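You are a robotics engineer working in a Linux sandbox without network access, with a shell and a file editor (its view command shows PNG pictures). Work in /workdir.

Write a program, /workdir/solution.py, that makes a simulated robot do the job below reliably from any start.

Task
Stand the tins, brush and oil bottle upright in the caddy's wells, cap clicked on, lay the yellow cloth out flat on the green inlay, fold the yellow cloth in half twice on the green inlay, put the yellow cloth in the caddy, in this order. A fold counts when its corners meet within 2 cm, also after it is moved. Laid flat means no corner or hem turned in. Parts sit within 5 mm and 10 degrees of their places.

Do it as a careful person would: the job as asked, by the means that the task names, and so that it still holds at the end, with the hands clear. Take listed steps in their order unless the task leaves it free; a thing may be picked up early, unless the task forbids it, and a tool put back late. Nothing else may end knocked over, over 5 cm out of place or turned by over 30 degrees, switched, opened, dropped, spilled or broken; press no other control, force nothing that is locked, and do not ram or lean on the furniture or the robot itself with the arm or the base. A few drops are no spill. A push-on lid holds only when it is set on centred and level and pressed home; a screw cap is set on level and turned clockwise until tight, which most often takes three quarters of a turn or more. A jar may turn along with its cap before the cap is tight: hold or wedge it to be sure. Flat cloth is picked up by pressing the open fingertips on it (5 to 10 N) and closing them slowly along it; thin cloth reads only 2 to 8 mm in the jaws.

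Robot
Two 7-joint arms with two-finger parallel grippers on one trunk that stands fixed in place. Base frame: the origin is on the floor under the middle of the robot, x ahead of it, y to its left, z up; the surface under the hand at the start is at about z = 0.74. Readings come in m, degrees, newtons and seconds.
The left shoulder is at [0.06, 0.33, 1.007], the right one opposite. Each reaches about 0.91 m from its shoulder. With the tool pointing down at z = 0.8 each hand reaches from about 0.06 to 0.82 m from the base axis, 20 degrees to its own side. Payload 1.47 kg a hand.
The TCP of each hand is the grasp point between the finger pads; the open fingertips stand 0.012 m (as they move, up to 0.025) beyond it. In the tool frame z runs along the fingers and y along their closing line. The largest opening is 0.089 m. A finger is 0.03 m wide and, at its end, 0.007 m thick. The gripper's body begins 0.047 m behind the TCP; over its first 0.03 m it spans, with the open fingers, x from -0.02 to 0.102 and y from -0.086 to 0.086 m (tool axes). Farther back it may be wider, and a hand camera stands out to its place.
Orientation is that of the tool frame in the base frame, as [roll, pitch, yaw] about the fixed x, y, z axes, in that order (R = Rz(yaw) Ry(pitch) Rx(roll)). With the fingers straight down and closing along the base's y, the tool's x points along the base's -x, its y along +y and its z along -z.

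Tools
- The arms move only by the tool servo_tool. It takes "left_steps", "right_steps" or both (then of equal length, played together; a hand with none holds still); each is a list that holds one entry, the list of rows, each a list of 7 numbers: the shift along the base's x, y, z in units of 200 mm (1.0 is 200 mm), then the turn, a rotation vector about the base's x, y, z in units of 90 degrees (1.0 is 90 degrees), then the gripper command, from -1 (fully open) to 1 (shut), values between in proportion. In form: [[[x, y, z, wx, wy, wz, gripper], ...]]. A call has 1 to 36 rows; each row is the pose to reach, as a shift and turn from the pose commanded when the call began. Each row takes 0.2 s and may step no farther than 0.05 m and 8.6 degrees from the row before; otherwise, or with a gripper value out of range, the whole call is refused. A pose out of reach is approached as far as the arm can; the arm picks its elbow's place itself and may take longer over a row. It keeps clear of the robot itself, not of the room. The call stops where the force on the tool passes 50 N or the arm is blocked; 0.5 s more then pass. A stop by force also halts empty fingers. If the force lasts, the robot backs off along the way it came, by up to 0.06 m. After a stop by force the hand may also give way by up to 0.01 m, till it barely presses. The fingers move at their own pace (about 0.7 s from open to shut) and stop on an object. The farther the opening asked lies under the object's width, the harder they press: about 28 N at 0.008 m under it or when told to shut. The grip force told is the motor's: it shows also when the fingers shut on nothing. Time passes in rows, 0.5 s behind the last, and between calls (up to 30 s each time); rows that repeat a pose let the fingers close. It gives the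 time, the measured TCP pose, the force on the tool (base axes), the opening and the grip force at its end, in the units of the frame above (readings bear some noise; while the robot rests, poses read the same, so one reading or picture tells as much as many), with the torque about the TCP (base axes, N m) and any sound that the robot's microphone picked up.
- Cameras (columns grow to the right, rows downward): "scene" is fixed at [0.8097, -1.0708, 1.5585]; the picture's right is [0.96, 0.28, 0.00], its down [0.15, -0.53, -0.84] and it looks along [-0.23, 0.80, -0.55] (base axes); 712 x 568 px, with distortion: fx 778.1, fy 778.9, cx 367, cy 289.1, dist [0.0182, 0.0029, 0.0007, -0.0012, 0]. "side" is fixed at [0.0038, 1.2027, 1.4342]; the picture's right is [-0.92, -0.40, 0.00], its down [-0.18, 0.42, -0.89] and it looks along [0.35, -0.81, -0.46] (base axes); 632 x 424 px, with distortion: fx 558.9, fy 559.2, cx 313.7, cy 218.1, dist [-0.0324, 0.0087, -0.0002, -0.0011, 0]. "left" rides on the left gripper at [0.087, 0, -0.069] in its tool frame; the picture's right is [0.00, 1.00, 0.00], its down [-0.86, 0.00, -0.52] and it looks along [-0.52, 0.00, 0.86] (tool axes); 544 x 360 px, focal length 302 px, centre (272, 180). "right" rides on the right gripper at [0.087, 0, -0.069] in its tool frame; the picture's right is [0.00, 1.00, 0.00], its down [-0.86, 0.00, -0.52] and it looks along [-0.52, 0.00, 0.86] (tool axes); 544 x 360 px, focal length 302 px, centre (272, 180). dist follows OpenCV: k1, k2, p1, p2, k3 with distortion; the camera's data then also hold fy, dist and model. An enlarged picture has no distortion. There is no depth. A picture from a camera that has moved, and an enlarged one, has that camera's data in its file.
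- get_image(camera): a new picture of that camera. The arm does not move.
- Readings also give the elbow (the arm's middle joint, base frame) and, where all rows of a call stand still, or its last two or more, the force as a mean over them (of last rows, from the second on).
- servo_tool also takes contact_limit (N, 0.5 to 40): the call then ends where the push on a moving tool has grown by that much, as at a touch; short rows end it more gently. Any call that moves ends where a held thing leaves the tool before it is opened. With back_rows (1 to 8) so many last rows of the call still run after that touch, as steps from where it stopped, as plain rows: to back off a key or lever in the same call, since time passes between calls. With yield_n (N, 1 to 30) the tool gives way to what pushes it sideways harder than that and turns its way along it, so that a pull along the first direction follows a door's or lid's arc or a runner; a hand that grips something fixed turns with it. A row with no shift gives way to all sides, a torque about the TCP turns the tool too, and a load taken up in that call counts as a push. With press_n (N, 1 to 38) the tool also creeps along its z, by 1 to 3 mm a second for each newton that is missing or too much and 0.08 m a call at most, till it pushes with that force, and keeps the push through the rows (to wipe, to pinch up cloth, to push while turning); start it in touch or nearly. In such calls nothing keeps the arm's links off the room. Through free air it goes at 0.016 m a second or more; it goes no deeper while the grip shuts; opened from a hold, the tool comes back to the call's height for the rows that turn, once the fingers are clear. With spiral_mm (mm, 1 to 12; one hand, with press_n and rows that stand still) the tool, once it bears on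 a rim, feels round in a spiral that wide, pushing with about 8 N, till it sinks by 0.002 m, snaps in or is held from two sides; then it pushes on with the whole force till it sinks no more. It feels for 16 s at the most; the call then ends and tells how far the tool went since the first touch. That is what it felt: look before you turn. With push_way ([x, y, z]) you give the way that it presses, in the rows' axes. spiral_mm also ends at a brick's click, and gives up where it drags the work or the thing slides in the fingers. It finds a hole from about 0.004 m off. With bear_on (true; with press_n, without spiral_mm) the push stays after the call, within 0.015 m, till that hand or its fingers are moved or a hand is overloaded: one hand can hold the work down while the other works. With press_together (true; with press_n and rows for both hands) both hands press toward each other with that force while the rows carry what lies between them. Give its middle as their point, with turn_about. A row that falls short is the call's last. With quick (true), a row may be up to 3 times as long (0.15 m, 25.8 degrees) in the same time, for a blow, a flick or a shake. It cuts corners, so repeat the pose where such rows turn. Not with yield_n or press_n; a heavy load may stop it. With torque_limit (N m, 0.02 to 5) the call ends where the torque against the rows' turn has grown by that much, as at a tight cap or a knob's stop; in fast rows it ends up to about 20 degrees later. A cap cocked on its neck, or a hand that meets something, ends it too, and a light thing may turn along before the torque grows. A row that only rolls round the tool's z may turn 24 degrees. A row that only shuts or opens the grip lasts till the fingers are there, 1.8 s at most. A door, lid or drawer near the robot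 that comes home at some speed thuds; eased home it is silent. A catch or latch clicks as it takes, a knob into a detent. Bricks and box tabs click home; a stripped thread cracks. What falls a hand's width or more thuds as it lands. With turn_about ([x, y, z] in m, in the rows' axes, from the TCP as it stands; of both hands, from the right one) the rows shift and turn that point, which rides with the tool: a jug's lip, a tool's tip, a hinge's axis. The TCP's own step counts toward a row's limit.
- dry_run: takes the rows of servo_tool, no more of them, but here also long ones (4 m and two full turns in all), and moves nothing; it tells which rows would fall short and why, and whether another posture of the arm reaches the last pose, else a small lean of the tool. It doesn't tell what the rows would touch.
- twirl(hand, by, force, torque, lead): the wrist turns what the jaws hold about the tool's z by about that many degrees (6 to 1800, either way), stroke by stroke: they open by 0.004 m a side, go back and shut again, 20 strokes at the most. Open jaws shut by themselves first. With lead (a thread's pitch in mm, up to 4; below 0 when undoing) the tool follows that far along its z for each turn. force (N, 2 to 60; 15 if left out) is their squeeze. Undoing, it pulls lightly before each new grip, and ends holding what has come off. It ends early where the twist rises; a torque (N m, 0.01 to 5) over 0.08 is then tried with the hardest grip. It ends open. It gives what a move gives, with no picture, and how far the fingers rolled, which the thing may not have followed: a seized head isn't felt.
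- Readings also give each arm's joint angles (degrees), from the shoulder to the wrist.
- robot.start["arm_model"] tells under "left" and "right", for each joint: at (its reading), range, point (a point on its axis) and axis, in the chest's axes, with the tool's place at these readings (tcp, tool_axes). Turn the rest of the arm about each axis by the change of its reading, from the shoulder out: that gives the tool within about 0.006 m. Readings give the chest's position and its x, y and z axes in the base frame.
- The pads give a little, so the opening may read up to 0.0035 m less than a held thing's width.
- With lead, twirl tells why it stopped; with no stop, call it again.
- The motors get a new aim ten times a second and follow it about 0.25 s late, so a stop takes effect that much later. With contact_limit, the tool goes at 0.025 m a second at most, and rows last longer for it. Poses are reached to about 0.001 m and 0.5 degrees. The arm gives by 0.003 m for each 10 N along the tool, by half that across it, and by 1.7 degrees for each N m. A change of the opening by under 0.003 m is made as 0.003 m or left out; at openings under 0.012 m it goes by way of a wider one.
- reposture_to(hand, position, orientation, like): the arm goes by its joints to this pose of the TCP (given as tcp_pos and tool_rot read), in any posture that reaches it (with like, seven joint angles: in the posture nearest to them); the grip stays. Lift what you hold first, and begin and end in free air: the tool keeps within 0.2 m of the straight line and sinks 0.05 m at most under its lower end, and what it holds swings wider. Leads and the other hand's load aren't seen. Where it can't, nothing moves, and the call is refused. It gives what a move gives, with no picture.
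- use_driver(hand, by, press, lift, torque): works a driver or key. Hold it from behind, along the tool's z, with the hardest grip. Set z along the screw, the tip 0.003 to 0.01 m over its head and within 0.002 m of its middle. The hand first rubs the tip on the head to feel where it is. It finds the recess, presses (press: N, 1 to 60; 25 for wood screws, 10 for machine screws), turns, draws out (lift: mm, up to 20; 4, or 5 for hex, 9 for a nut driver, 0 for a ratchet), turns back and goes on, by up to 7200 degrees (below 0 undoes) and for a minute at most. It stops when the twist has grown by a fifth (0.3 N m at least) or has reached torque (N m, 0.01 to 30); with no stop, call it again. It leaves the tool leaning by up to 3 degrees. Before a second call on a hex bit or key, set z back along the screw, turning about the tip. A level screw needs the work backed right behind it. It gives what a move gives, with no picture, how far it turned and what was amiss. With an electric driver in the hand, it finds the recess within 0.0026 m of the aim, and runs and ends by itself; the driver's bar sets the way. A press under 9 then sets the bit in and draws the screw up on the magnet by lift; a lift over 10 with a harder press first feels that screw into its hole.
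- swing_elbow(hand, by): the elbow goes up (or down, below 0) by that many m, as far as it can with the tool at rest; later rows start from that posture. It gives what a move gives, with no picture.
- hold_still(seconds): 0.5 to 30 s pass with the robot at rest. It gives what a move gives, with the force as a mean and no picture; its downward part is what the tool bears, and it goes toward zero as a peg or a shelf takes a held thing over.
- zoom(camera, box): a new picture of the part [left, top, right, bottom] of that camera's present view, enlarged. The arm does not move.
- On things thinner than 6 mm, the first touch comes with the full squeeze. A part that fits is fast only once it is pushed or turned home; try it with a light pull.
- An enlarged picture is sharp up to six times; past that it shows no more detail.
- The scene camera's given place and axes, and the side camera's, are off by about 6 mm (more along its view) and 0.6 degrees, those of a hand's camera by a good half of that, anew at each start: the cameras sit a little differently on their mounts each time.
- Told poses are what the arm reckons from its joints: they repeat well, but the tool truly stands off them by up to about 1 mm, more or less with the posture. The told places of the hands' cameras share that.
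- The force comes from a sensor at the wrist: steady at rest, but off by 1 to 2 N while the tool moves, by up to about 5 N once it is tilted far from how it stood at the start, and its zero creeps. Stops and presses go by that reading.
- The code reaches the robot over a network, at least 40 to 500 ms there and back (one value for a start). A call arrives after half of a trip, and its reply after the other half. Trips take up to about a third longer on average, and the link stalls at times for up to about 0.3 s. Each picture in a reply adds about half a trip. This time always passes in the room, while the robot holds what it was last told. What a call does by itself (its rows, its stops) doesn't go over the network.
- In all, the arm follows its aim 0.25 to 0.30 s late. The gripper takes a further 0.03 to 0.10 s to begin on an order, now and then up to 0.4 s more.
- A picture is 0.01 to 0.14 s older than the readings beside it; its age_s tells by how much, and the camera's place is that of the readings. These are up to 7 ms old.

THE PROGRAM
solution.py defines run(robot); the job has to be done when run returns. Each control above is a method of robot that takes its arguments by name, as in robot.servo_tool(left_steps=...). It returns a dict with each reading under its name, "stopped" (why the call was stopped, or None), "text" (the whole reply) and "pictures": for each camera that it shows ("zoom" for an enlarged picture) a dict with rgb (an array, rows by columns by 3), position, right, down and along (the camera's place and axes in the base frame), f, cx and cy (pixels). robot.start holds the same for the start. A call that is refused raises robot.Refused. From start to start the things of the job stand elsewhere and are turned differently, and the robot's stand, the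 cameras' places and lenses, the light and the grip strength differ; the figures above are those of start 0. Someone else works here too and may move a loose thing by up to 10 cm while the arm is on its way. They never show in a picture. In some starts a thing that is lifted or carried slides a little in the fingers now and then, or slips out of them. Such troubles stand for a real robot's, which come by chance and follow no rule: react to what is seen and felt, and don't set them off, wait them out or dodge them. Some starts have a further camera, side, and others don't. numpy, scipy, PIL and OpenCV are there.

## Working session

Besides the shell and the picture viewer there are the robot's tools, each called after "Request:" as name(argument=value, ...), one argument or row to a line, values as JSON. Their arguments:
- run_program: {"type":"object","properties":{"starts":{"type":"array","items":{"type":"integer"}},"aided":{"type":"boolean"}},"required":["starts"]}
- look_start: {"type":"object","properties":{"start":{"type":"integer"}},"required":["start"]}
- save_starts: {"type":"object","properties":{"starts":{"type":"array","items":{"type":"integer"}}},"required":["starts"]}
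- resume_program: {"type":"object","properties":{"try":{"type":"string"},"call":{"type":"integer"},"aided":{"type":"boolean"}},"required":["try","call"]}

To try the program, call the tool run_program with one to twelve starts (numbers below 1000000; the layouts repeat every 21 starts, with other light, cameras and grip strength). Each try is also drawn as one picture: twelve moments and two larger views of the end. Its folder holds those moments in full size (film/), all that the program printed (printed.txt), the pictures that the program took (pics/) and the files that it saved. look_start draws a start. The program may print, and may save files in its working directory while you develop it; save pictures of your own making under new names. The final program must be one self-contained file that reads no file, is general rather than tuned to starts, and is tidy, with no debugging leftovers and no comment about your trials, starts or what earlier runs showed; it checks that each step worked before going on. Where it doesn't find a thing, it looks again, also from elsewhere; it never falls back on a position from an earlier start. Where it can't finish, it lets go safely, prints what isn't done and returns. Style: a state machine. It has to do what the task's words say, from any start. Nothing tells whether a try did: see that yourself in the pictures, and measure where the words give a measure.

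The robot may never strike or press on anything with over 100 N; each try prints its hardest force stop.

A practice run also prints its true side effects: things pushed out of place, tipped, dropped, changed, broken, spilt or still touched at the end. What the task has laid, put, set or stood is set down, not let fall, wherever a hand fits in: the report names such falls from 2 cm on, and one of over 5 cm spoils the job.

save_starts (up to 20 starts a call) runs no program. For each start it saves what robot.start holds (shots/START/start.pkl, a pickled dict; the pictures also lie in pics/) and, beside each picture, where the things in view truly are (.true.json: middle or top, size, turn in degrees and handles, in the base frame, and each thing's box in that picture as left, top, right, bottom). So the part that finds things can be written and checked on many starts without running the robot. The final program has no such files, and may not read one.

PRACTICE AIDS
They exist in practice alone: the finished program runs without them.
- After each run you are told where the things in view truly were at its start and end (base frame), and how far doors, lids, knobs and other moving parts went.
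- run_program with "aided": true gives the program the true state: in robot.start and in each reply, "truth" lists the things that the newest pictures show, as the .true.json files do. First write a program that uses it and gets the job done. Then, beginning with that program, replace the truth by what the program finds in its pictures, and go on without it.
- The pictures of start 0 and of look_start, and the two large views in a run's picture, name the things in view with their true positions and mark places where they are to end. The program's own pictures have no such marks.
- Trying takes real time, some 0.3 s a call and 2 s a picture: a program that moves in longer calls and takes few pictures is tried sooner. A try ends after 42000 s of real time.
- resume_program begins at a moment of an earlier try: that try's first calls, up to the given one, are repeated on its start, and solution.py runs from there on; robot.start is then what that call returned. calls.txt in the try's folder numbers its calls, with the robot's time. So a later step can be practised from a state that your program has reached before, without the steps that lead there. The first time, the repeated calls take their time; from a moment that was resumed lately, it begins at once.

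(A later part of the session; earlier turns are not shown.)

View /workdir/dev/a.png

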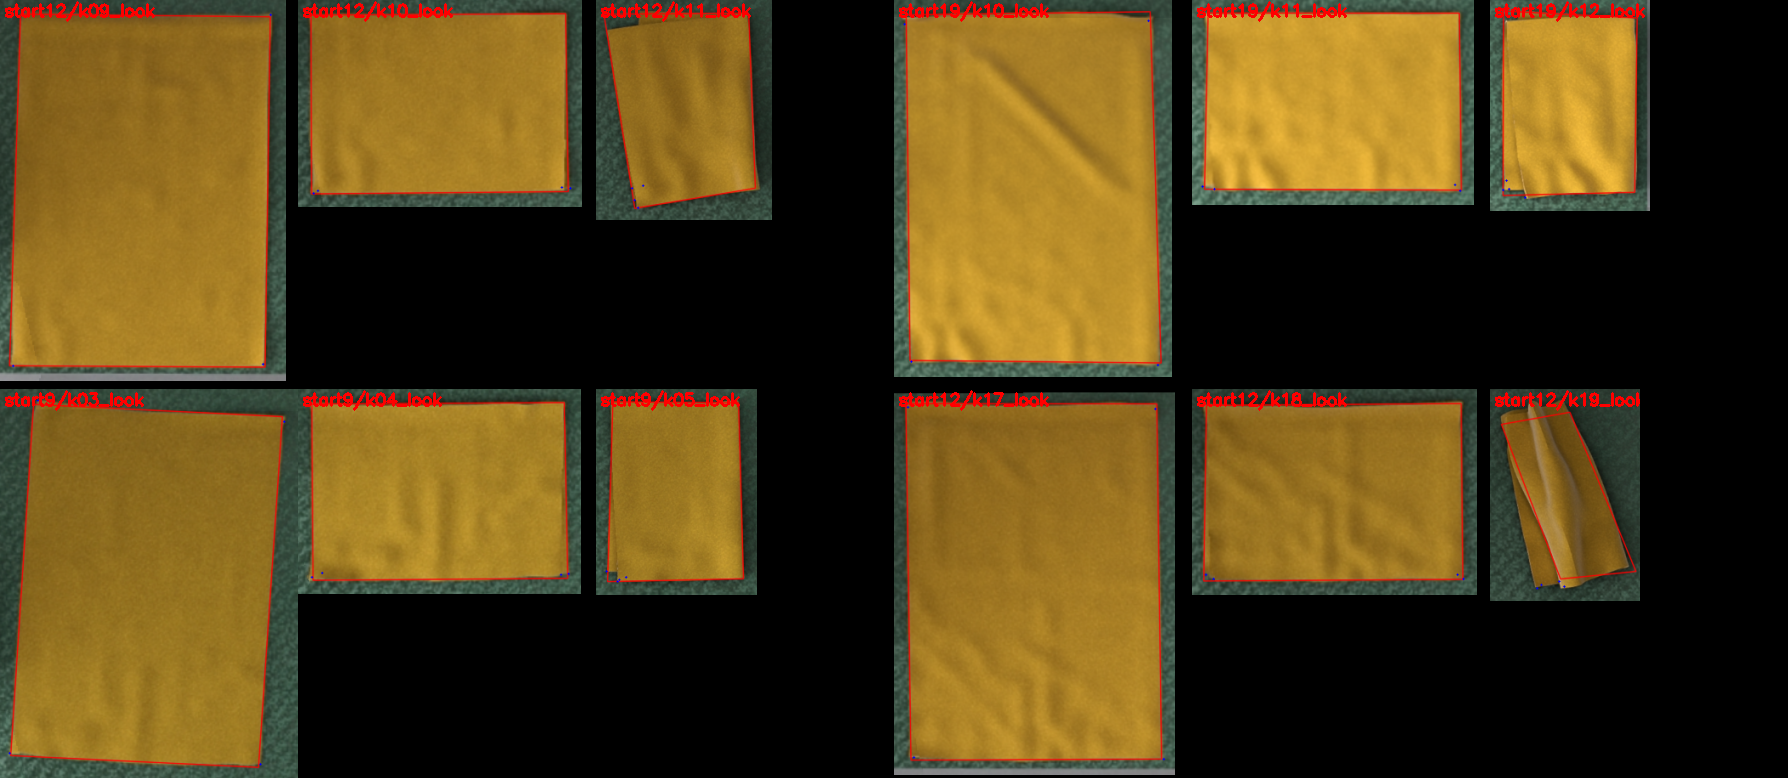

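```bash
cd /workdir && for s in 2 3 19 9; do grep -A5 "FOLD line" runs/028_start$s/log.txt | grep -E "press_n" | sed -E "s/servo_tool t=[0-9.]+ real[0-9]+ \{'press_n': ([0-9]+).*\} /\1 /; s/ \| stops.*//" | cut -c1-170; echo; done; grep -h "out of reach, appr" runs/028_start*/log.txt | sed -E 's/.*real[0-9]+ +//' | cut -c1-420 | head -5; grep -h "hardest at 65" runs/028_start12/log.txt | head -1 | cut -c1-400
```

```text
#361 7 n2 L[0.6827, 0.1825, 0.7652][-88, 0, 0] F[-1.0, -0.8, -0.8] w0.0437 g0.2 n2 R[0.6897, -0.0754, 0.7656][92, 0, 0] F[0.4, 0.2, 0.8] w0.0437 g0.3
#362 7 n11 L[0.6843, 0.1805, 0.7659][-88, 0, 0] F[-2.7, -1.0, 8.4] w0.0046 g3.2 n11 R[0.6905, -0.074, 0.7665][91, 0, 1] F[0.1, 0.7, 7.0] w0.0024 g28.0
#363 3 n3 L[0.6833, 0.1812, 0.766][-88, 0, 0] F[-1.1, -1.6, 2.8] w0.0024 g27.6 n3 R[0.6905, -0.0741, 0.7665][91, 0, 1] F[0.4, 0.7, 3.6] w0.0024 g27.7

#350 7 n2 L[0.6534, 0.1487, 0.7655][-95, 0, 0] F[-0.4, 0.8, 3.6] w0.0428 g0.2 n2 R[0.6333, -0.1086, 0.7683][85, 0, 0] F[-1.2, -1.2, 7.2] w0.0435 g1.0
#351 7 n11 L[0.6546, 0.1484, 0.7665][-95, 0, 0] F[-0.1, 0.8, 6.4] w0.0024 g27.6 n11 R[0.6343, -0.1079, 0.7693][85, 1, 0] F[0.7, -0.3, 7.7] w0.0052 g4.1
#352 3 n3 L[0.6544, 0.1485, 0.7666][-95, 0, 0] F[0.8, 0.2, 3.4] w0.0024 g28.0 n3 R[0.6339, -0.1084, 0.7695][85, 0, 0] F[1.0, 0.7, 3.9] w0.0048 g2.5
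#367 12 n2 L[0.6213, 0.0239, 0.7604][-3, 0, 0] F[-1.6, 1.4, 10.0] w0.0713 g2.6 n2 R[0.4484, 0.034, 0.7632][-3, 24, -1] F[-1.0, -1.8, 8.3] w0.0708 g2.3
#368 12 n11 L[0.623, 0.024, 0.7668][-3, 0, -1] F[0.7, 1.2, 11.7] w0.0071 g3.2 n11 R[0.4494, 0.0356, 0.7692][-3, 24, -1] F[-0.6, 0.1, 11.8] w0.0052 g27.5
#369 3 n3 L[0.6208, 0.0241, 0.7669][-3, 0, 0] F[0.8, -0.5, 3.9] w0.0043 g27.6 n3 R[0.4486, 0.0341, 0.7692][-3, 24, -1] F[0.7, 0.6, 3.7] w0.0052 g27.7

#212 7 n2 L[0.6548, 0.2966, 0.7655][-90, 0, 0] F[-0.4, 0.1, 2.9] w0.0432 g0.4 n2 R[0.6526, 0.0404, 0.7648][90, 0, 0] F[-0.6, 0.0, 2.2] w0.0432 g0.0
#213 7 n11 L[0.6562, 0.2965, 0.7662][-90, 0, 0] F[-0.1, -0.3, 8.3] w0.0024 g27.7 n11 R[0.6531, 0.0412, 0.7657][89, 0, 0] F[-0.6, -0.9, 8.1] w0.0024 g27.9
#214 3 n3 L[0.6555, 0.2967, 0.7663][-90, 0, 0] F[0.4, 0.0, 3.9] w0.0024 g28.0 n3 R[0.6528, 0.0411, 0.7659][89, 0, 0] F[0.6, -0.3, 3.2] w0.0024 g27.0
#229 12 n2 L[0.6266, 0.1695, 0.7606][0, 0, 0] F[-1.2, -0.4, 8.1] w0.0691 g2.1 n2 R[0.45, 0.1715, 0.7655][0, 31, 0] F[-1.4, -2.2, 8.0] w0.0696 g2.0
#230 12 n11 L[0.6277, 0.1687, 0.7665][-1, 0, 0] F[-1.4, 0.0, 12.1] w0.004 g6.0 n11 R[0.4516, 0.1724, 0.7709][0, 31, 1] F[0.6, -1.5, 12.1] w0.0043 g19.0
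#231 3 n3 L[0.6257, 0.1694, 0.7668][0, 0, 0] F[0.0, -0.2, 3.6] w0.004 g6.4 n3 R[0.4506, 0.1715, 0.7711][0, 31, 0] F[0.9, 0.4, 4.0] w0.0043 g18.0

#92 7 n2 L[0.5512, 0.2077, 0.7655][-93, 0, 0] F[-0.4, -0.1, 1.2] w0.0429 g0.3 n2 R[0.5383, -0.0489, 0.7656][87, 0, 0] F[0.0, 0.2, 1.4] w0.0429 g0.3
#93 7 n11 L[0.5522, 0.2078, 0.7663][-93, 0, 0] F[0.0, 0.2, 6.1] w0.0045 g3.3 n11 R[0.5396, -0.0483, 0.7661][87, 0, 0] F[0.8, 0.2, 5.9] w0.0024 g27.9
#94 3 n3 L[0.5509, 0.2082, 0.7665][-93, 0, 0] F[0.6, -0.1, 2.8] w0.0024 g27.3 n3 R[0.5392, -0.0485, 0.7662][87, 0, 0] F[0.9, 0.3, 3.2] w0.0024 g28.0
#109 12 n2 L[0.5165, 0.0717, 0.7627][1, -12, 0] F[-2.1, 0.7, 9.2] w0.0708 g2.2 n2 R[0.355, 0.0712, 0.7619][1, 6, 0] F[-1.2, -1.7, 11.3] w0.0705 g4.4
#110 12 n11 L[0.5187, 0.0709, 0.7691][1, -11, -1] F[1.1, -0.3, 11.2] w0.0084 g5.4 n11 R[0.3557, 0.0729, 0.7681][1, 6, 1] F[0.6, 0.1, 12.2] w0.0039 g28.3
#111 3 n3 L[0.5165, 0.0717, 0.7694][1, -12, 0] F[0.5, -0.2, 3.5] w0.0081 g4.0 n3 R[0.3549, 0.0714, 0.7686][1, 6, 1] F[0.2, 0.4, 3.5] w0.0039 g27.5

n31 L[0.5362, 0.0514, 0.9087][13, -11, -3] F[0.3, -0.3, -0.3] w0.0038 g17.7 n31 R[0.385, 0.0157, 0.9095][11, 6, 1] F[0.5, 0.3, 0.7] w0.0123 g21.2 | right hand out of reach, approached as far as the arm can: row 8 (row 8: the arm would meet the robot's body; short by 0.004 m and 2.0 degrees) stops so far: 1, the hardest at 65 N
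n23 L[0.7843, 0.2866, 0.875][82, 6, -1] F[-0.5, -0.7, -0.9] w0.0199 g0.1 n23 R[0.7788, -0.0456, 0.8749][96, 17, 7] F[0.2, 0.1, 0.2] w0.0204 g0.1 | right hand out of reach, approached as far as the arm can: row 2 (row 2: joint 1 at its end (1 is at the shoulder); short by 0.004 m and 0.0 degrees)
n23 L[0.7308, 0.3322, 0.8724][-79, 1, -6] F[-0.5, -0.8, -1.3] w0.0439 g0.1 n23 R[0.6303, 0.0368, 0.8627][-19, 11, -4] F[0.2, 0.1, -0.2] w0.0 g22.9 | right hand out of reach, approached as far as the arm can: row 2 (row 2: joint 1 at its end (1 is at the shoulder); short by 0.012 m and 0.0 degrees)
n3 L[0.732, 0.3037, 0.7888][88, 0, 0] F[-0.1, -1.0, -1.0] w0.0032 g3.7 n3 R[0.7236, -0.0431, 0.788][92, 5, 2] F[0.2, 0.3, -0.4] w0.0029 g27.9 | right hand out of reach, approached as far as the arm can: row 3 (row 3: joint 1 at its end (1 is at the shoulder); short by 0.007 m and 0.0 degrees)
n21 L[0.7318, 0.3228, 0.8727][88, 0, -6] F[0.3, -0.1, -0.7] w0.0437 g0.0 n21 R[0.6407, 0.0214, 0.8554][162, 6, -2] F[0.0, 0.0, -0.5] w0.0 g22.6 | right hand out of reach, approached as far as the arm can: row 2 (row 2: joint 1 at its end (1 is at the shoulder); short by 0.019 m and 0.0 degrees)
#209 servo_tool t=435.5 real5  n5 L[0.5979, 0.0592, 0.7673][89, 0, 1] F[0.3, 0.1, 0.2] w0.0199 g0.1 n5 R[0.5978, -0.1227, 0.7731][95, -1, 18] F[-0.2, -0.6, 0.9] w0.0203 g0.0 | stops so far: 1, the hardest at 65 N stopped in row 3 (left hand): the force on the tool passed its limit at 65 N (the readings are from after the stop); the commanded pose is now the measured one
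```

```bash
cd /workdir; wc -l src/*.py dev/*.py | tail -70; ls runs | tail -20
```

```text
   308 src/10_motion.py
   209 src/20_camera.py
    76 src/30_edges.py
   158 src/40_shapes.py
   149 src/50_room.py
   111 src/55_scout.py
   113 src/60_grips.py
   248 src/65_stower.py
   163 src/70_cloth.py
   190 src/75_pincher.py
   227 src/80_folder.py
   163 src/90_job.py
   115 dev/base0.py
   122 dev/cloth1.py
    60 dev/debug.py
    34 dev/e1.py
    28 dev/e2.py
    26 dev/e3.py
    11 dev/e4.py
    21 dev/e5.py
    43 dev/e6.py
    22 dev/e7.py
    40 dev/e8.py
    23 dev/e9.py
    17 dev/env.py
    28 dev/fitcaddy.py
    30 dev/kv.py
    30 dev/l1.py
    24 dev/l2.py
    19 dev/l3.py
    22 dev/l4.py
    47 dev/l5.py
     8 dev/l6.py
    35 dev/l7.py
    32 dev/l8.py
    14 dev/lab0.py
    10 dev/lf.py
    17 dev/ls.py
   314 dev/old_folder.py
    15 dev/sheet.py
    12 dev/t1.py
    18 dev/t10.py
     3 dev/t11.py
    13 dev/t12.py
    11 dev/t13.py
    14 dev/t14.py
    27 dev/t15.py
    39 dev/t2.py
    38 dev/t3.py
    23 dev/t4.py
    33 dev/t5.py
    31 dev/t6.py
    18 dev/t7.py
    21 dev/t8.py
     8 dev/t9.py
    25 dev/tops.py
     8 dev/truth.py
  3664 total
014_start1
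015_start1
016_start1
017_start1
018_start1
019_start1
020_start1
021_start1
022_start1
023_start5
024_start5
025_start5
026_start5
027_start5
028_start12
028_start15
028_start19
028_start2
028_start3
028_start9
```

```bash
cd /workdir; cat src/10_motion.py src/70_cloth.py
```

```text
import collections
import functools
import itertools

import cv2
import numpy as np
from scipy import ndimage
from scipy.spatial.transform import Rotation

# ----------------------------------------------------------------------------
# Geometry of the robot
#
# A hand pose is the vector [x, y, z, face, lean_x, lean_y, opening]: the TCP,
# the azimuth of the camera's side of the hand, the lean of the fingers from
# straight down (degrees, toward where they point) and the jaws' opening.
# ----------------------------------------------------------------------------

HANDS = ("left", "right")
SIDE = {"left": 1, "right": -1}
SHOULDER = {h: np.array([0.06, 0.33 * SIDE[h], 1.007]) for h in HANDS}
WIDE = 0.089
PAD = 0.0147
REACH = 0.632
UP = np.array([0.0, 0.0, 1.0])
CAMERA_MOUNT = np.array([0.087, 0.0, -0.069])


class Trouble(Exception):
    """A step did not work out; the state machine decides what comes next."""


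def norm(v):
    return float(np.linalg.norm(v))


def unit(v):
    v = np.asarray(v, float)
    return v / (np.linalg.norm(v) + 1e-12)


def heading(degrees):
    return np.array([np.cos(np.radians(degrees)), np.sin(np.radians(degrees))])


def azimuth(v):
    return float(np.degrees(np.arctan2(v[1], v[0])))


def wrap(degrees, period=360.0):
    return (degrees + period / 2) % period - period / 2


def across(v):
    return np.array([-v[1], v[0]])


def at(xy, z):
    return np.array([xy[0], xy[1], z], float)


def pose(p, face=0.0, lean=(0.0, 0.0), opening=WIDE):
    """A hand pose. A single number as lean tips the fingers toward the camera's side."""
    if np.isscalar(lean):
        lean = lean * heading(face)
    return np.array([p[0], p[1], p[2], face, lean[0], lean[1], opening], float)


def moved(q, by=(0.0, 0.0, 0.0), z=None, opening=None):
    q = np.array(q, float)
    q[:3] += by
    if z is not None:
        q[2] = z
    if opening is not None:
        q[6] = opening
    return q


def lean_matrix(lean):
    return Rotation.from_rotvec([lean[1], -lean[0], 0.0], degrees=True).as_matrix()


def axes(q):
    """The tool's axes (columns) in the base frame."""
    c, s = heading(q[3])
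    return lean_matrix(q[4:6]) @ np.array([[c, s, 0.0], [s, -c, 0.0], [0.0, 0.0, -1.0]])


def face_and_lean(frame, near):
    z = frame[:, 2]
    lean = unit(z[:2]) * np.degrees(np.arccos(np.clip(-z[2], -1, 1)))
    face = azimuth(lean_matrix(lean).T @ frame[:, 0])
    return near + wrap(face - near), lean


def outward(hand, p):
    return azimuth(np.asarray(p)[:2] - SHOULDER[hand][:2])


def wrist(hand, q):
    z = axes(q)[:, 2]
    flange = q[:3] - 0.247 * z
    d = at(heading(outward(hand, flange)), -0.15)
    return flange - 0.076 * unit(d - (d @ z) * z)


def in_reach(hand, q):
    return (norm(wrist(hand, q) - SHOULDER[hand]) < REACH
            and abs(q[3] - outward(hand, q)) < 160)


def drawn_in(hand, q):
    """The pose, brought toward the shoulder as far as is needed to reach it."""
    excess = norm(wrist(hand, q) - SHOULDER[hand]) - REACH + 0.01
    return moved(q, at(-max(excess, 0) * heading(outward(hand, q)), 0))


def tip_length(opening):
    """How far the fingertips stand beyond the TCP."""
    return 0.025 - 0.0131 * ((opening - 0.017) / 0.072) ** 2


def tip_of(q):
    return q[:3] + tip_length(q[6]) * axes(q)[:, 2]


def by_tip(hand, tip, face, lean=(0.0, 0.0)):
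    """The pose that has the shut fingertips at a point, leaned on away from the shoulder until it is in reach."""
    q = pose(tip, face, lean, 0.0)
    while True:
        q[:3] = tip - tip_length(0.0) * axes(q)[:, 2]
        if norm(wrist(hand, q) - SHOULDER[hand]) < REACH - 0.004 or norm(q[4:6]) > 80:
            return q
        q[4:6] += heading(outward(hand, tip))


@functools.lru_cache(maxsize=256)
def hand_model(opening):
    """Spheres (x, y, z, radius in the tool's axes) that trace the fingers and cover the rest of the hand."""
    half, tip = opening / 2, tip_length(opening)
    parts = []
    for s in (-1, 1):
        for back, thick in ((0, 0.007), (0.011, 0.01), (0.023, 0.013), (0.036, 0.016)):
            parts += [(x, s * (half + y), tip - back, 0) for x in (-PAD, -PAD / 2, 0, PAD / 2, PAD) for y in (0, thick)]
        parts += [(0, s * (half + 0.016), tip - 0.05, 0.016), (0, s * (half + 0.026), -0.062, 0.019),
                  (0, s * 0.022, -0.077, 0.03), (0, s * 0.015, -0.115, 0.04)]
    parts += [(0, 0, -z, 0.048) for z in (0.16, 0.2, 0.24, 0.28)]
    parts += [(*CAMERA_MOUNT, 0.02), (0.06, 0, -0.1, 0.014), (-0.053, 0, -0.112, 0.03)]
    return np.array(parts)


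def hand_spheres(q):
    model = hand_model(round(q[6], 3))
    return q[:3] + model[:, :3] @ axes(q).T, model[:, 3]


def lowest(q):
    centres, radii = hand_spheres(q)
    return (centres[:, 2] - radii).min()


def strain(hand, q):
    """How awkward a pose is for the arm; infinite if it is out of reach."""
    if not in_reach(hand, q):
        return np.inf
    span = norm(wrist(hand, q) - SHOULDER[hand])
    back = -q[4:6] @ heading(outward(hand, q))
    return (max(0, span - 0.57) * 15 + max(0, 0.33 - span) * 15 + max(0, back) / 25
            + max(0, abs(q[3] - outward(hand, q)) - 120) / 40)


def pose_of(hand, p, frame, opening):
    face, lean = face_and_lean(frame, outward(hand, p))
    return pose(p, face, lean, opening)


def arm_spheres(hand, q):
    """The hand and the forearm, with the elbow taken to be up."""
    centres, radii = hand_spheres(q)
    w = wrist(hand, q)
    span = min(norm(w - SHOULDER[hand]), 0.645)
    along = unit(w - SHOULDER[hand])
    a = (span ** 2 + 0.298 ** 2 - 0.351 ** 2) / (2 * span)
    elbow = SHOULDER[hand] + a * along + np.sqrt(max(0.298 ** 2 - a ** 2, 0)) * unit(UP - along[2] * along)
    forearm = np.linspace(w, elbow, 8)
    return np.vstack([centres, forearm]), np.concatenate([radii, np.full(8, 0.055)])


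def gap_between(a, b):
    distance = np.linalg.norm(a[0][:, None] - b[0][None], axis=2)
    return float((distance - a[1][:, None] - b[1][None]).min())


def arms_gap(left, right):
    return gap_between(arm_spheres("left", left), arm_spheres("right", right))


def by_hand(stations):
    """A list of {hand: pose} as {hand: [poses]}."""
    return {h: [poses[h] for poses in stations] for h in stations[0]}


class Arms:
    """Moves the hands along straight pieces between poses and keeps the last readings."""

    def __init__(self, robot):
        self.robot = robot
        self.readings = robot.start
        self.snaps = 0
        self.opening = {h: 0.0 if robot.start[h + "_finger_force"] > 4 else robot.start[h + "_width"]
                        for h in HANDS}

    def call(self, name, **arguments):
        try:
            reply = getattr(self.robot, name)(**arguments)
        except self.robot.Refused as refusal:
            raise Trouble(f"{name} was refused: {refusal}") from None
        if "left_tcp_pos" in reply:
            self.readings = reply
            self.snaps += any("heard" in line and "snap" in line for line in reply["text"].splitlines())
        return reply

    def read(self, hand, name):
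        return np.array(self.readings[f"{hand}_{name}"], float)

    def width(self, hand):
        return float(self.read(hand, "width"))

    def force(self, hand):
        return self.read(hand, "wrist_force")

    def frame(self, hand):
        return Rotation.from_euler("xyz", self.read(hand, "tool_rot"), degrees=True).as_matrix()

    def pose(self, hand):
        p = self.read(hand, "tcp_pos")
        roll = self.read(hand, "joint angles")[6]
        near = azimuth(p - self.read(hand, "elbow")) + SIDE[hand] * roll
        face, lean = face_and_lean(self.frame(hand), near)
        return pose(p, face, lean, self.opening[hand])

    def rows(self, ways, step, turn):
        """Cuts the ways of one or both hands into rows that they play together."""
        last = {h: self.pose(h) for h in ways}
        rows = {h: [] for h in ways}
        for goals in zip(*ways.values()):
            count = 1
            for h, q in zip(ways, goals):
                d = q - last[h]
                count = max(count, int(np.ceil(norm(d[:3]) / step)),
                            int(np.ceil((abs(d[3]) + norm(d[4:6])) / turn)))
            for h, q in zip(ways, goals):
                rows[h] += [last[h] + (q - last[h]) * k / count for k in range(1, count + 1)]
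                last[h] = q
        return rows

    def steps(self, hand, rows):
        """The rows in the servo's units; each turn is told the way round that follows on from the last."""
        p, frame = self.read(hand, "tcp_pos"), self.frame(hand)
        steps, last = [], np.zeros(3)
        for q in rows:
            turn = Rotation.from_matrix(axes(q) @ frame.T).as_rotvec(degrees=True)
            last = min(turn, turn - 360 * unit(turn), key=lambda t: norm(t - last))
            steps.append([float(v) for v in (*(q[:3] - p) / 0.2, *last / 90, np.clip(1 - 2 * q[6] / WIDE, -1, 1))])
        return [steps]

    def move(self, ways, step=0.045, turn=7.0, **options):
        """Plays ways ({hand: [poses]}); returns why it was stopped, or None."""
        rows = self.rows(ways, step, turn)
        total, done = len(next(iter(rows.values()))), 0
        while done < total:
            count = min(36, total - done)
            for h in rows:
                start = self.pose(h)
                swing = [abs(q[3] - start[3]) + norm(q[4:6] - start[4:6]) for q in rows[h][done:done + count]]
                count = min([count] + [max(k, 1) for k, s in enumerate(swing) if s > 125])
            part = {h: rows[h][done:done + count] for h in rows}
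            reply = self.call("servo_tool", **{h + "_steps": self.steps(h, part[h]) for h in part}, **options)
            for h in part:
                self.opening[h] = part[h][-1][6]
            done += count
            if reply["stopped"]:
                return reply["stopped"]
            if done < total and any(norm(self.read(h, "tcp_pos") - part[h][-1][:3]) > 0.004 for h in part):
                if any(norm(self.read(h, "tcp_pos") - part[h][-1][:3]) > 0.03 for h in part):
                    return "fell short"
                rows, done = self.rows({h: rows[h][done:] for h in rows}, step * 1.02, turn * 1.02), 0
                total = len(next(iter(rows.values())))
        return None

    def go(self, ways, slack=0.012, **options):
        """A move through free air that has to arrive."""
        stopped = self.move(ways, **options)
        for h, way in ways.items():
            q = self.pose(h)
            if norm(q[:3] - way[-1][:3]) > slack or norm(q[3:6] - way[-1][3:6]) > 8:
                raise Trouble(f"the {h} hand did not arrive ({stopped or 'out of reach'})")

    def can_follow(self, ways):
        """Whether the robot's own check finds all of the ways in reach."""
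        for coarse in (1, 1.5, 2, 3):
            rows = self.rows(ways, 0.1 * coarse, 25 * coarse)
            if all(len(part) <= 36 for part in rows.values()):
                break
        steps = {h + "_steps": self.steps(h, part[:36]) for h, part in rows.items()}
        return "every row is in reach" in self.call("dry_run", **steps)["text"]

    def shift(self, hand, by=(0.0, 0.0, 0.0), opening=None, **options):
        return self.move({hand: [moved(self.pose(hand), by, opening=opening)]}, **options)


# ----------------------------------------------------------------------------
# Seeing the inlay and the cloth
# ----------------------------------------------------------------------------

LONG, SHORT = 0.412, 0.297
FARTHEST = 0.858
Corner = collections.namedtuple("Corner", "tip sides sharp")


def farthest(hand, y):
    """The greatest x at which a hand can work on the table, along the line y."""
    return SHOULDER[hand][0] + np.sqrt(FARTHEST ** 2 - (y - SHOULDER[hand][1]) ** 2)


def cloth_coloured(rgb):
    r, g, b, _ = shares(rgb)
    return (r - b > 0.22) & (r > g) & (r - g < 0.25)


class Inlay:
    """The green inlay: its corner nearest to the robot's right, and the lane on it that is free of other things."""

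    def __init__(self, near, right, left, others):
        self.near, self.right, self.left, self.others = near, right, left, others

    @classmethod
    def find(cls, view, table):
        plan = Plan((0.15, -0.5), (1.1, 0.7), 0.002)
        points = plan.points(table)
        seen = view.sees(points)
        green, yellow = (view.sample(view.colours[name], points) > 0.5 for name in ("green", "yellow"))
        found = pieces(opened(closed(green, 3), 4), 15000)
        if not found:
            return None
        edges = []
        for mask, valid in ((found[0], seen & ~yellow), (found[0].T, (seen & ~yellow).T)):
            first, lines = mask.argmax(0), np.arange(mask.shape[1])
            bordered = (first > 5) & valid[first - 5, lines]
            if bordered.sum() < 40:
                return None
            edges.append(np.percentile(first[bordered], 15) - 1.5)
        near, right = plan.place(edges)
        ahead, aside = points[..., 0] - near, points[..., 1] - right
        lane = (ahead > 0.01) & (ahead < 0.5) & (aside > SHORT) & (aside < 0.6)
        others = points[opened(lane & seen & ~found[0] & ~closed(yellow, 3), 6)]
        return cls(near, right, others[:, 1].min(initial=right + 0.6), others[::150] + 0.02 * UP)

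    def middle(self, span):
        """The y along which a cloth of this width is laid: well onto the inlay, as far as the right arm reaches."""
        handy = np.sqrt((FARTHEST - 0.015) ** 2 - (self.near + LONG - SHOULDER["right"][0]) ** 2) + SHOULDER["right"][1]
        return min(np.clip(handy, self.right + 0.02, self.right + 0.05) + span / 2, (self.right + self.left) / 2)

    def overhang(self, points):
        """How far points lie beyond the lane's near, right and left border."""
        return np.array([self.near - points[:, 0].min(), self.right - points[:, 1].min(), points[:, 1].max() - self.left])

    def clearance(self, centres, radii):
        return gap_between((centres, radii), (self.others, np.full(len(self.others), 0.02))) if len(self.others) else 1.0


class Sheet:
    """The cloth as it is seen from above: its outline on the table, and the corners of that outline."""

    def __init__(self, plan, picture, mask, whole):
        self.plan, self.picture, self.mask, self.whole = plan, picture, mask, whole
        self.area = mask.sum() * plan.cell ** 2
        self.middle = plan.place(np.argwhere(mask).mean(0))
        border = ndimage.gaussian_filter1d(plan.place(outline(mask)), 1.5, axis=0, mode="wrap")
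        run = np.concatenate([[0], np.cumsum(np.linalg.norm(np.roll(border, -1, 0) - border, axis=1))])
        marks = np.arange(0, run[-1], 0.001)
        self.border = np.stack([np.interp(marks, run[:-1], c, period=run[-1]) for c in border.T], 1)

    @classmethod
    def find(cls, views, plan, level):
        """The largest yellow patch; each picture fills in what those before it do not show."""
        picture, seen = np.zeros((*plan.shape, 3), np.uint8), np.zeros(plan.shape, bool)
        for view in views:
            laid, valid = plan.lay(view, level)
            picture[valid & ~seen] = np.clip(laid * (view.grey.mean() / view.grey), 0, 255)[valid & ~seen]
            seen |= valid
        found = pieces(opened(cloth_coloured(picture) & seen, 1), 0.006 / plan.cell ** 2)
        if not found:
            return None
        mask = ndimage.binary_fill_holes(found[0])
        return cls(plan, picture, mask, not (mask & ~ndimage.binary_erosion(seen, iterations=5)).any())

    def corners(self):
        """The outline's outward bends; `sharp` (0 to 1) tells how much each is like one of the cloth's own."""
        border, found = self.border, []
        back, on = np.roll(border, 18, 0) - border, np.roll(border, -18, 0) - border
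        cosine = (back * on).sum(1) / np.linalg.norm(back, axis=1) / np.linalg.norm(on, axis=1)
        outer = self.plan.value(self.mask, border + (back + on) / 3) > 0.5
        peaks = (cosine == ndimage.maximum_filter1d(cosine, 25, mode="wrap")) & (cosine > -0.88) & outer
        for k in np.flatnonzero(peaks):
            runs = [border[(k + s * np.arange(5, 27)) % len(border)] for s in (-1, 1)]
            sides = np.array([unit(run[11:].mean(0) - run[:11].mean(0)) for run in runs])
            normals = np.array([across(side) for side in sides])
            feet = np.array([run.mean(0) for run in runs])
            tip = np.linalg.lstsq(normals, (normals * feet).sum(1), rcond=None)[0]
            angle = np.degrees(np.arccos(np.clip(sides[0] @ sides[1], -1, 1)))
            blunt = np.linalg.norm(border - tip, axis=1).min()
            sharp = ramp(angle, 120, 100) * ramp(angle, 20, 70) * ramp(blunt, 0.009, 0.004)
            found.append(Corner(tip if blunt < 0.004 else border[k], sides, float(sharp)))
        return found

    def box(self):
        """The corners of the smallest rectangle round the outline: near right, near left, far left, far right."""
        points = cv2.boxPoints(cv2.minAreaRect((1000 * self.border).astype(np.float32))) / 1000
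        return np.array(sorted(points, key=lambda p: (225 + 45 - azimuth(p - points.mean(0))) % 360), float)

    def quad(self):
        """Like the box, but with each side laid along the outline."""
        sides = []
        for a, b in zip(self.box, np.roll(self.box, -1, 0)):
            share = (self.border - a) @ (b - a) / norm(b - a) ** 2
            depth = np.abs((self.border - a) @ across(unit(b - a)))
            points = self.border[(np.abs(share - 0.5) < 0.43) & (depth < 0.045)]
            if len(points) < 500 * norm(b - a):
                return self.box
            fit = cv2.fitLine((1000 * points).astype(np.float32), cv2.DIST_HUBER, 1.5, 0.01, 0.001).ravel()
            sides.append((*across(fit[:2]), across(fit[:2]) @ fit[2:] / 1000))
        return np.array([np.linalg.solve(pair[:, :2], pair[:, 2]) for pair in np.stack([np.roll(sides, 1, 0), sides], 1)])

    def point(self, ahead, aside):
        """A point by its shares of the way from the near side to the far one, and from the right to the left."""
        return np.array([(1 - ahead) * (1 - aside), (1 - ahead) * aside, ahead * aside, ahead * (1 - aside)]) @ self.quad

    def length(self, aside=0.5):
        return norm(self.point(1, aside) - self.point(0, aside))

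    def width(self, ahead=0.5):
        return norm(self.point(ahead, 1) - self.point(ahead, 0))

    def off_outline(self, xy):
        return float(np.linalg.norm(self.border - xy, axis=1).min())

    @property
    def nearly_open(self):
        return self.area > max(0.76 * LONG * SHORT, 0.93 * self.length() * self.width())

    def shortfalls(self):
        """How much is missing of the whole cloth at the places (ahead, aside) of its far end, sides and corners."""
        length, width = (LONG, SHORT) if self.length() > self.width() else (SHORT, LONG)
        missing = {(1, aside): length - self.length(aside) for aside in (0.2, 0.8)}
        missing.update({(ahead, aside): width - self.width(ahead) for ahead in (0.3, 0.7) for aside in (0, 1)})
        missing.update({place: self.off_outline(self.point(*place)) - 0.002 for place in itertools.product((0, 1), (0, 1))})
        return missing

    @property
    def flat(self):
        return self.area > 0.97 * LONG * SHORT and max(self.shortfalls().values()) < 0.009

    def misfit(self, folds):
        """How far apart the corners are after one or two folds, by how much larger than due the cloth looks."""
        length, width = LONG / 2 + 0.003, SHORT if folds == 1 else SHORT / 2 + 0.003
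        along = 2 * max(abs(self.length(aside) - length) for aside in (0.1, 0.9))
        aside = folds * max(abs(self.width(ahead) - width) for ahead in (0.1, 0.9))
        return np.hypot(along, aside) + (self.area < 0.93 * length * width)
```

```bash
cd /workdir; cat src/75_pincher.py
```

```text
# ----------------------------------------------------------------------------
# Looking at the cloth, pinching it and letting it go
# ----------------------------------------------------------------------------

# Where the cloth is pinched, the azimuth along which the jaws had best close, and from how wide.
Pinch = collections.namedtuple("Pinch", "point way opening")
DOWN = [0, 0, -1]
P = dict(w=0.046, a=0.015, b=0.012, slide=0.04, h=0.003, wf=0.044, w2=0.07, af=0.018, press2=12, off1=0.002, off2=0.004)  #DBG


def pinching(pinch, level, face, lean):
    """The pose whose fingertips rest on both sides of the pinch's point."""
    q = pose((0, 0, 0), face, lean, pinch.opening)
    heel = -PAD * np.clip(lean / 8, -1, 1)
    q[:3] = at(pinch.point, level) - axes(q) @ [heel, 0, tip_length(pinch.opening)]
    q[:2] -= 0.008 * np.clip(lean / 15, -1, 1) * heading(face)
    return q


def resting(hand, q, level, by=(0.0, 0.0), opening=0.0):
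    """The pose with its tips shifted, and its lowest point at a level."""
    q = moved(by_tip(hand, at(tip_of(q)[:2] + by, level + 0.003), q[3], q[4:6]), opening=opening)
    return moved(q, UP * (level - lowest(q)))


class Hold:
    """The poses in which both hands have the cloth, to be carried about as one."""

    def __init__(self, poses, table):
        self.poses, self.table = poses, table
        left, right = (tip_of(poses[h])[:2] for h in HANDS)
        self.middle, self.span, self.line = (left + right) / 2, norm(left - right), 90 + wrap(azimuth(left - right) - 90)

    def at(self, xy, height, line=90.0):
        """The poses with their middle over xy, and the left hand at the azimuth `line` from the right one."""
        turn = line - self.line
        spin, half = turning(np.radians(turn) * UP), heading(line) * self.span / 2
        return {h: by_tip(h, at(xy + SIDE[h] * half, self.table + height), q[3] + turn, (spin @ at(q[4:6], 0))[:2])
                for h, q in self.poses.items()}

    def lifting(self, xy, height):
        """The stations that lift the cloth and turn it on the way to xy, till the hands stand abreast."""
        first = min(height, 0.15)
        return [self.at(self.middle + share * (xy - self.middle), first + share * (height - first),
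                        self.line + share * (90 - self.line)) for share in np.linspace(0, 1, 6)]


class Pincher:
    def __init__(self, scout):
        self.scout, self.arms, self.eyes, self.room = scout, scout.arms, scout.eyes, scout.room
        self.inlay = None

    def overview(self, xy):
        view = self.scout.view_of("left", at(xy, self.room.table), 0.48, (0, -8, -16, -24), (0,))
        if view is None:
            raise Trouble("the left hand cannot look at the inlay")
        return view

    def find_inlay(self):
        for x, y in ((-0.09, 0.3), (-0.15, 0.2), (0.0, 0.35)):
            self.inlay = Inlay.find(self.overview(self.room.caddy.top[:2] + (x, y)), self.room.table)
            if self.inlay:
                log('   inlay', self.inlay.near, self.inlay.right, self.inlay.left, len(self.inlay.others), self.room.caddy.top, self.room.caddy.yaw, self.eyes.correction['left'].tolist())  #DBG
                return
        raise Trouble("the inlay was not found")

    def look(self):
        """The cloth as it lies now, from as many places as it takes to see all of it."""
        inlay, level = self.inlay, self.room.table + 0.002
        plan = Plan((inlay.near - 0.1, inlay.right - 0.3), (inlay.near + 0.62, inlay.right + 0.6), 0.001)
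        spots = np.array([(0.17, 0.18), (0.05, 0.18), (0.3, 0.18), (0.2, -0.02), (0.2, 0.38)]) + (inlay.near, inlay.right)
        self.scout.travel({"left": viewing(at(spots[0], level), 0.48), "right": Scout.PARKED["right"]})
        views = []
        for spot in spots:
            views.append(self.overview(spot))
            sheet = Sheet.find(views, plan, level)
            if sheet and sheet.whole:
                break
        if sheet is None:
            raise Trouble("the cloth was not found")
        if len(views) == 1:
            low, high = sheet.border.min(0) - 0.015, sheet.border.max(0) + 0.015
            views.insert(0, self.eyes.zoom("left", views[0], np.array([at(low, level), at(high, level)])))
            sheet = Sheet.find(views, plan, level) or sheet
        logsheet(self, sheet, views)  #DBG
        return sheet

    def trails(self):
        """Whether the scene camera shows cloth at the table's edge."""
        inlay, view = self.inlay, self.eyes.look("scene")
        strip = Plan((inlay.near - 0.05, inlay.right - 0.02), (inlay.near + 0.005, inlay.left + 0.02), 0.004)
        return cloth_coloured(strip.lay(view, self.room.table)[0] * (view.grey.mean() / view.grey)).sum() > 12

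    def stances(self, hand, pinch, turn=0.0, offs=(0,)):
        """Poses for a pinch with their costs, cheapest first; the hand has to be free to turn on by `turn`."""
        found, out = [], outward(hand, pinch.point)
        for off, side in itertools.product(offs, (90, -90)):
            face = out + wrap(pinch.way + off + side - out)
            for lean in (0, 6, -6, 12, -12, 18, 24, 30, 36, 42, 48):
                q = pinching(pinch, self.room.table, face, lean)
                if abs(face - out) < 160 and abs(face + turn - out) < 155 and in_reach(hand, q):
                    centres, radii = hand_spheres(moved(q, 0.004 * UP))
                    if min(self.room.clearance(centres, radii), self.inlay.clearance(centres, radii)) > 0.0035:
                        found.append((abs(off) / 25 + abs(lean) / 20 + abs(face + turn / 2 - out) / 300, q))
        return sorted(found, key=lambda f: f[0])[:30]

    def holds_for(self, pinches, xy, height, offs=(0,)):
        """The handiest holds at two pinches, {hand: pinch}, that can be lifted to over xy: [(cost, hold)]."""
        turn = wrap(90 - azimuth(pinches["left"].point - pinches["right"].point))
        options = [[(cost, q, arm_spheres(h, q)) for cost, q in self.stances(h, pinches[h], turn, offs)] for h in HANDS]
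        found = []
        for (a, left, first), (b, right, second) in sorted(itertools.product(*options), key=lambda o: o[0][0] + o[1][0])[:150]:
            hold = Hold({"left": left, "right": right}, self.room.table)
            gap = gap_between(first, second)
            if gap > 0.015 and all(abs(left[3] - h.poses["left"][3]) + abs(right[3] - h.poses["right"][3]) > 40 for _, h in found):
                gap = min([gap] + [arms_gap(*poses.values()) for poses in hold.lifting(xy, height)])
                found += [(a + b + 20 * max(0, 0.04 - gap), hold)] * (gap > 0.01)
            if len(found) == 3:
                break
        return found

    def approach(self, poses, onward=()):
        """Brings the hands to just over poses, each from its own side, if the arms can go there and onward."""
        over = {h: moved(q, 0.03 * UP) for h, q in poses.items()}
        aside = {h: drawn_in(h, moved(q, (-0.04, 0.1 * SIDE[h], 0.1))) for h, q in over.items()}
        for via in (None, aside):
            way = self.scout.way_to(over, via=via)
            apart = len(poses) == 1 or all(arms_gap(station["left"], station["right"]) > 0.012 for station in way)
            if apart and self.arms.can_follow(by_hand(way + [poses, *onward])):
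                self.arms.go(by_hand(way))
                return True
        return False

    def press(self, poses, force, **options):
        """Comes down from just over poses and presses the fingertips on the cloth."""
        self.arms.go({h: [moved(q, 0.008 * UP)] for h, q in poses.items()}, step=0.012)
        self.arms.move({h: [self.arms.pose(h)] * 2 for h in poses}, press_n=force, push_way=DOWN, **options)

    def holds(self, hand):
        return 0.0012 < self.arms.width(hand) < 0.02 and self.arms.opening[hand] < 0.001

    def pinch(self, poses, force, drift=np.zeros(3), lift=0.025):
        """Presses the open fingertips on the cloth, shuts them slowly and lifts it a little."""
        arms = self.arms
        self.press(poses, force)
        arms.move({h: [moved(arms.pose(h), share * drift, opening=q[6] * (1 - share)) for share in (*np.linspace(0, 1, 9), 1, 1)]
                   for h, q in poses.items()}, press_n=force, push_way=DOWN)
        arms.move({h: [arms.pose(h)] * 3 for h in poses}, press_n=3, push_way=DOWN)
        arms.move({h: [moved(arms.pose(h), share * lift * UP) for share in (0.4, 1)] for h in poses})
        log('   PINCH', force, [arms.width(h) for h in poses], [q[3:].round(3).tolist() for q in poses.values()])  #DBG
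        return all(self.holds(h) for h in poses)

    def carry(self, stations, **options):
        self.arms.go(by_hand(stations), **options)
        if not all(self.holds(h) for h in stations[0]):
            raise Trouble("the cloth has slipped out")

    def lowered(self, poses, height):
        return {h: resting(h, q, self.room.table + height) for h, q in poses.items()}

    def let_go(self, hands, level, stroke=(0.0, 0.0)):
        """Opens the jaws, strokes the pinched bit down with their tips at a level, and lifts them."""
        arms, ways = self.arms, {}
        for h in hands:
            q = arms.pose(h)
            way = [resting(h, q, level, share * np.array(stroke), 0.02) for share in (0.33, 0.67, 1)]
            ways[h] = way + [moved(way[-1], 0.05 * UP)]
        arms.move({h: [moved(arms.pose(h), opening=0.014)] for h in hands})
        arms.move(ways)

    def set_down(self, hands=HANDS):
        """Lowers what the hands hold onto the inlay, where they are, and lets go."""
        self.arms.move(by_hand([self.lowered({h: self.arms.pose(h) for h in hands}, 0.012)]), step=0.02, contact_limit=8)
        self.let_go(hands, min(lowest(self.arms.pose(h)) for h in hands))

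    def bring_back(self):
        """Draws cloth that one hand or both still hold over the inlay and sets it down there."""
        arms, inlay = self.arms, self.inlay
        hands = [h for h in HANDS if self.holds(h)]
        if hands:
            if len(hands) == 1:
                self.scout.park(*(h for h in HANDS if h not in hands))
            middle = np.mean([tip_of(arms.pose(h)) for h in hands], axis=0)
            spot = np.array([inlay.near + 0.28, inlay.middle(SHORT), self.room.table + 0.09])
            lift = UP * max(0, spot[2] - middle[2])
            arms.move({h: [by_tip(h, tip_of(arms.pose(h)) + by, arms.pose(h)[3], arms.pose(h)[4:6]) for by in (lift, spot - middle)]
                       for h in hands}, step=0.03)
            self.set_down(hands)
```

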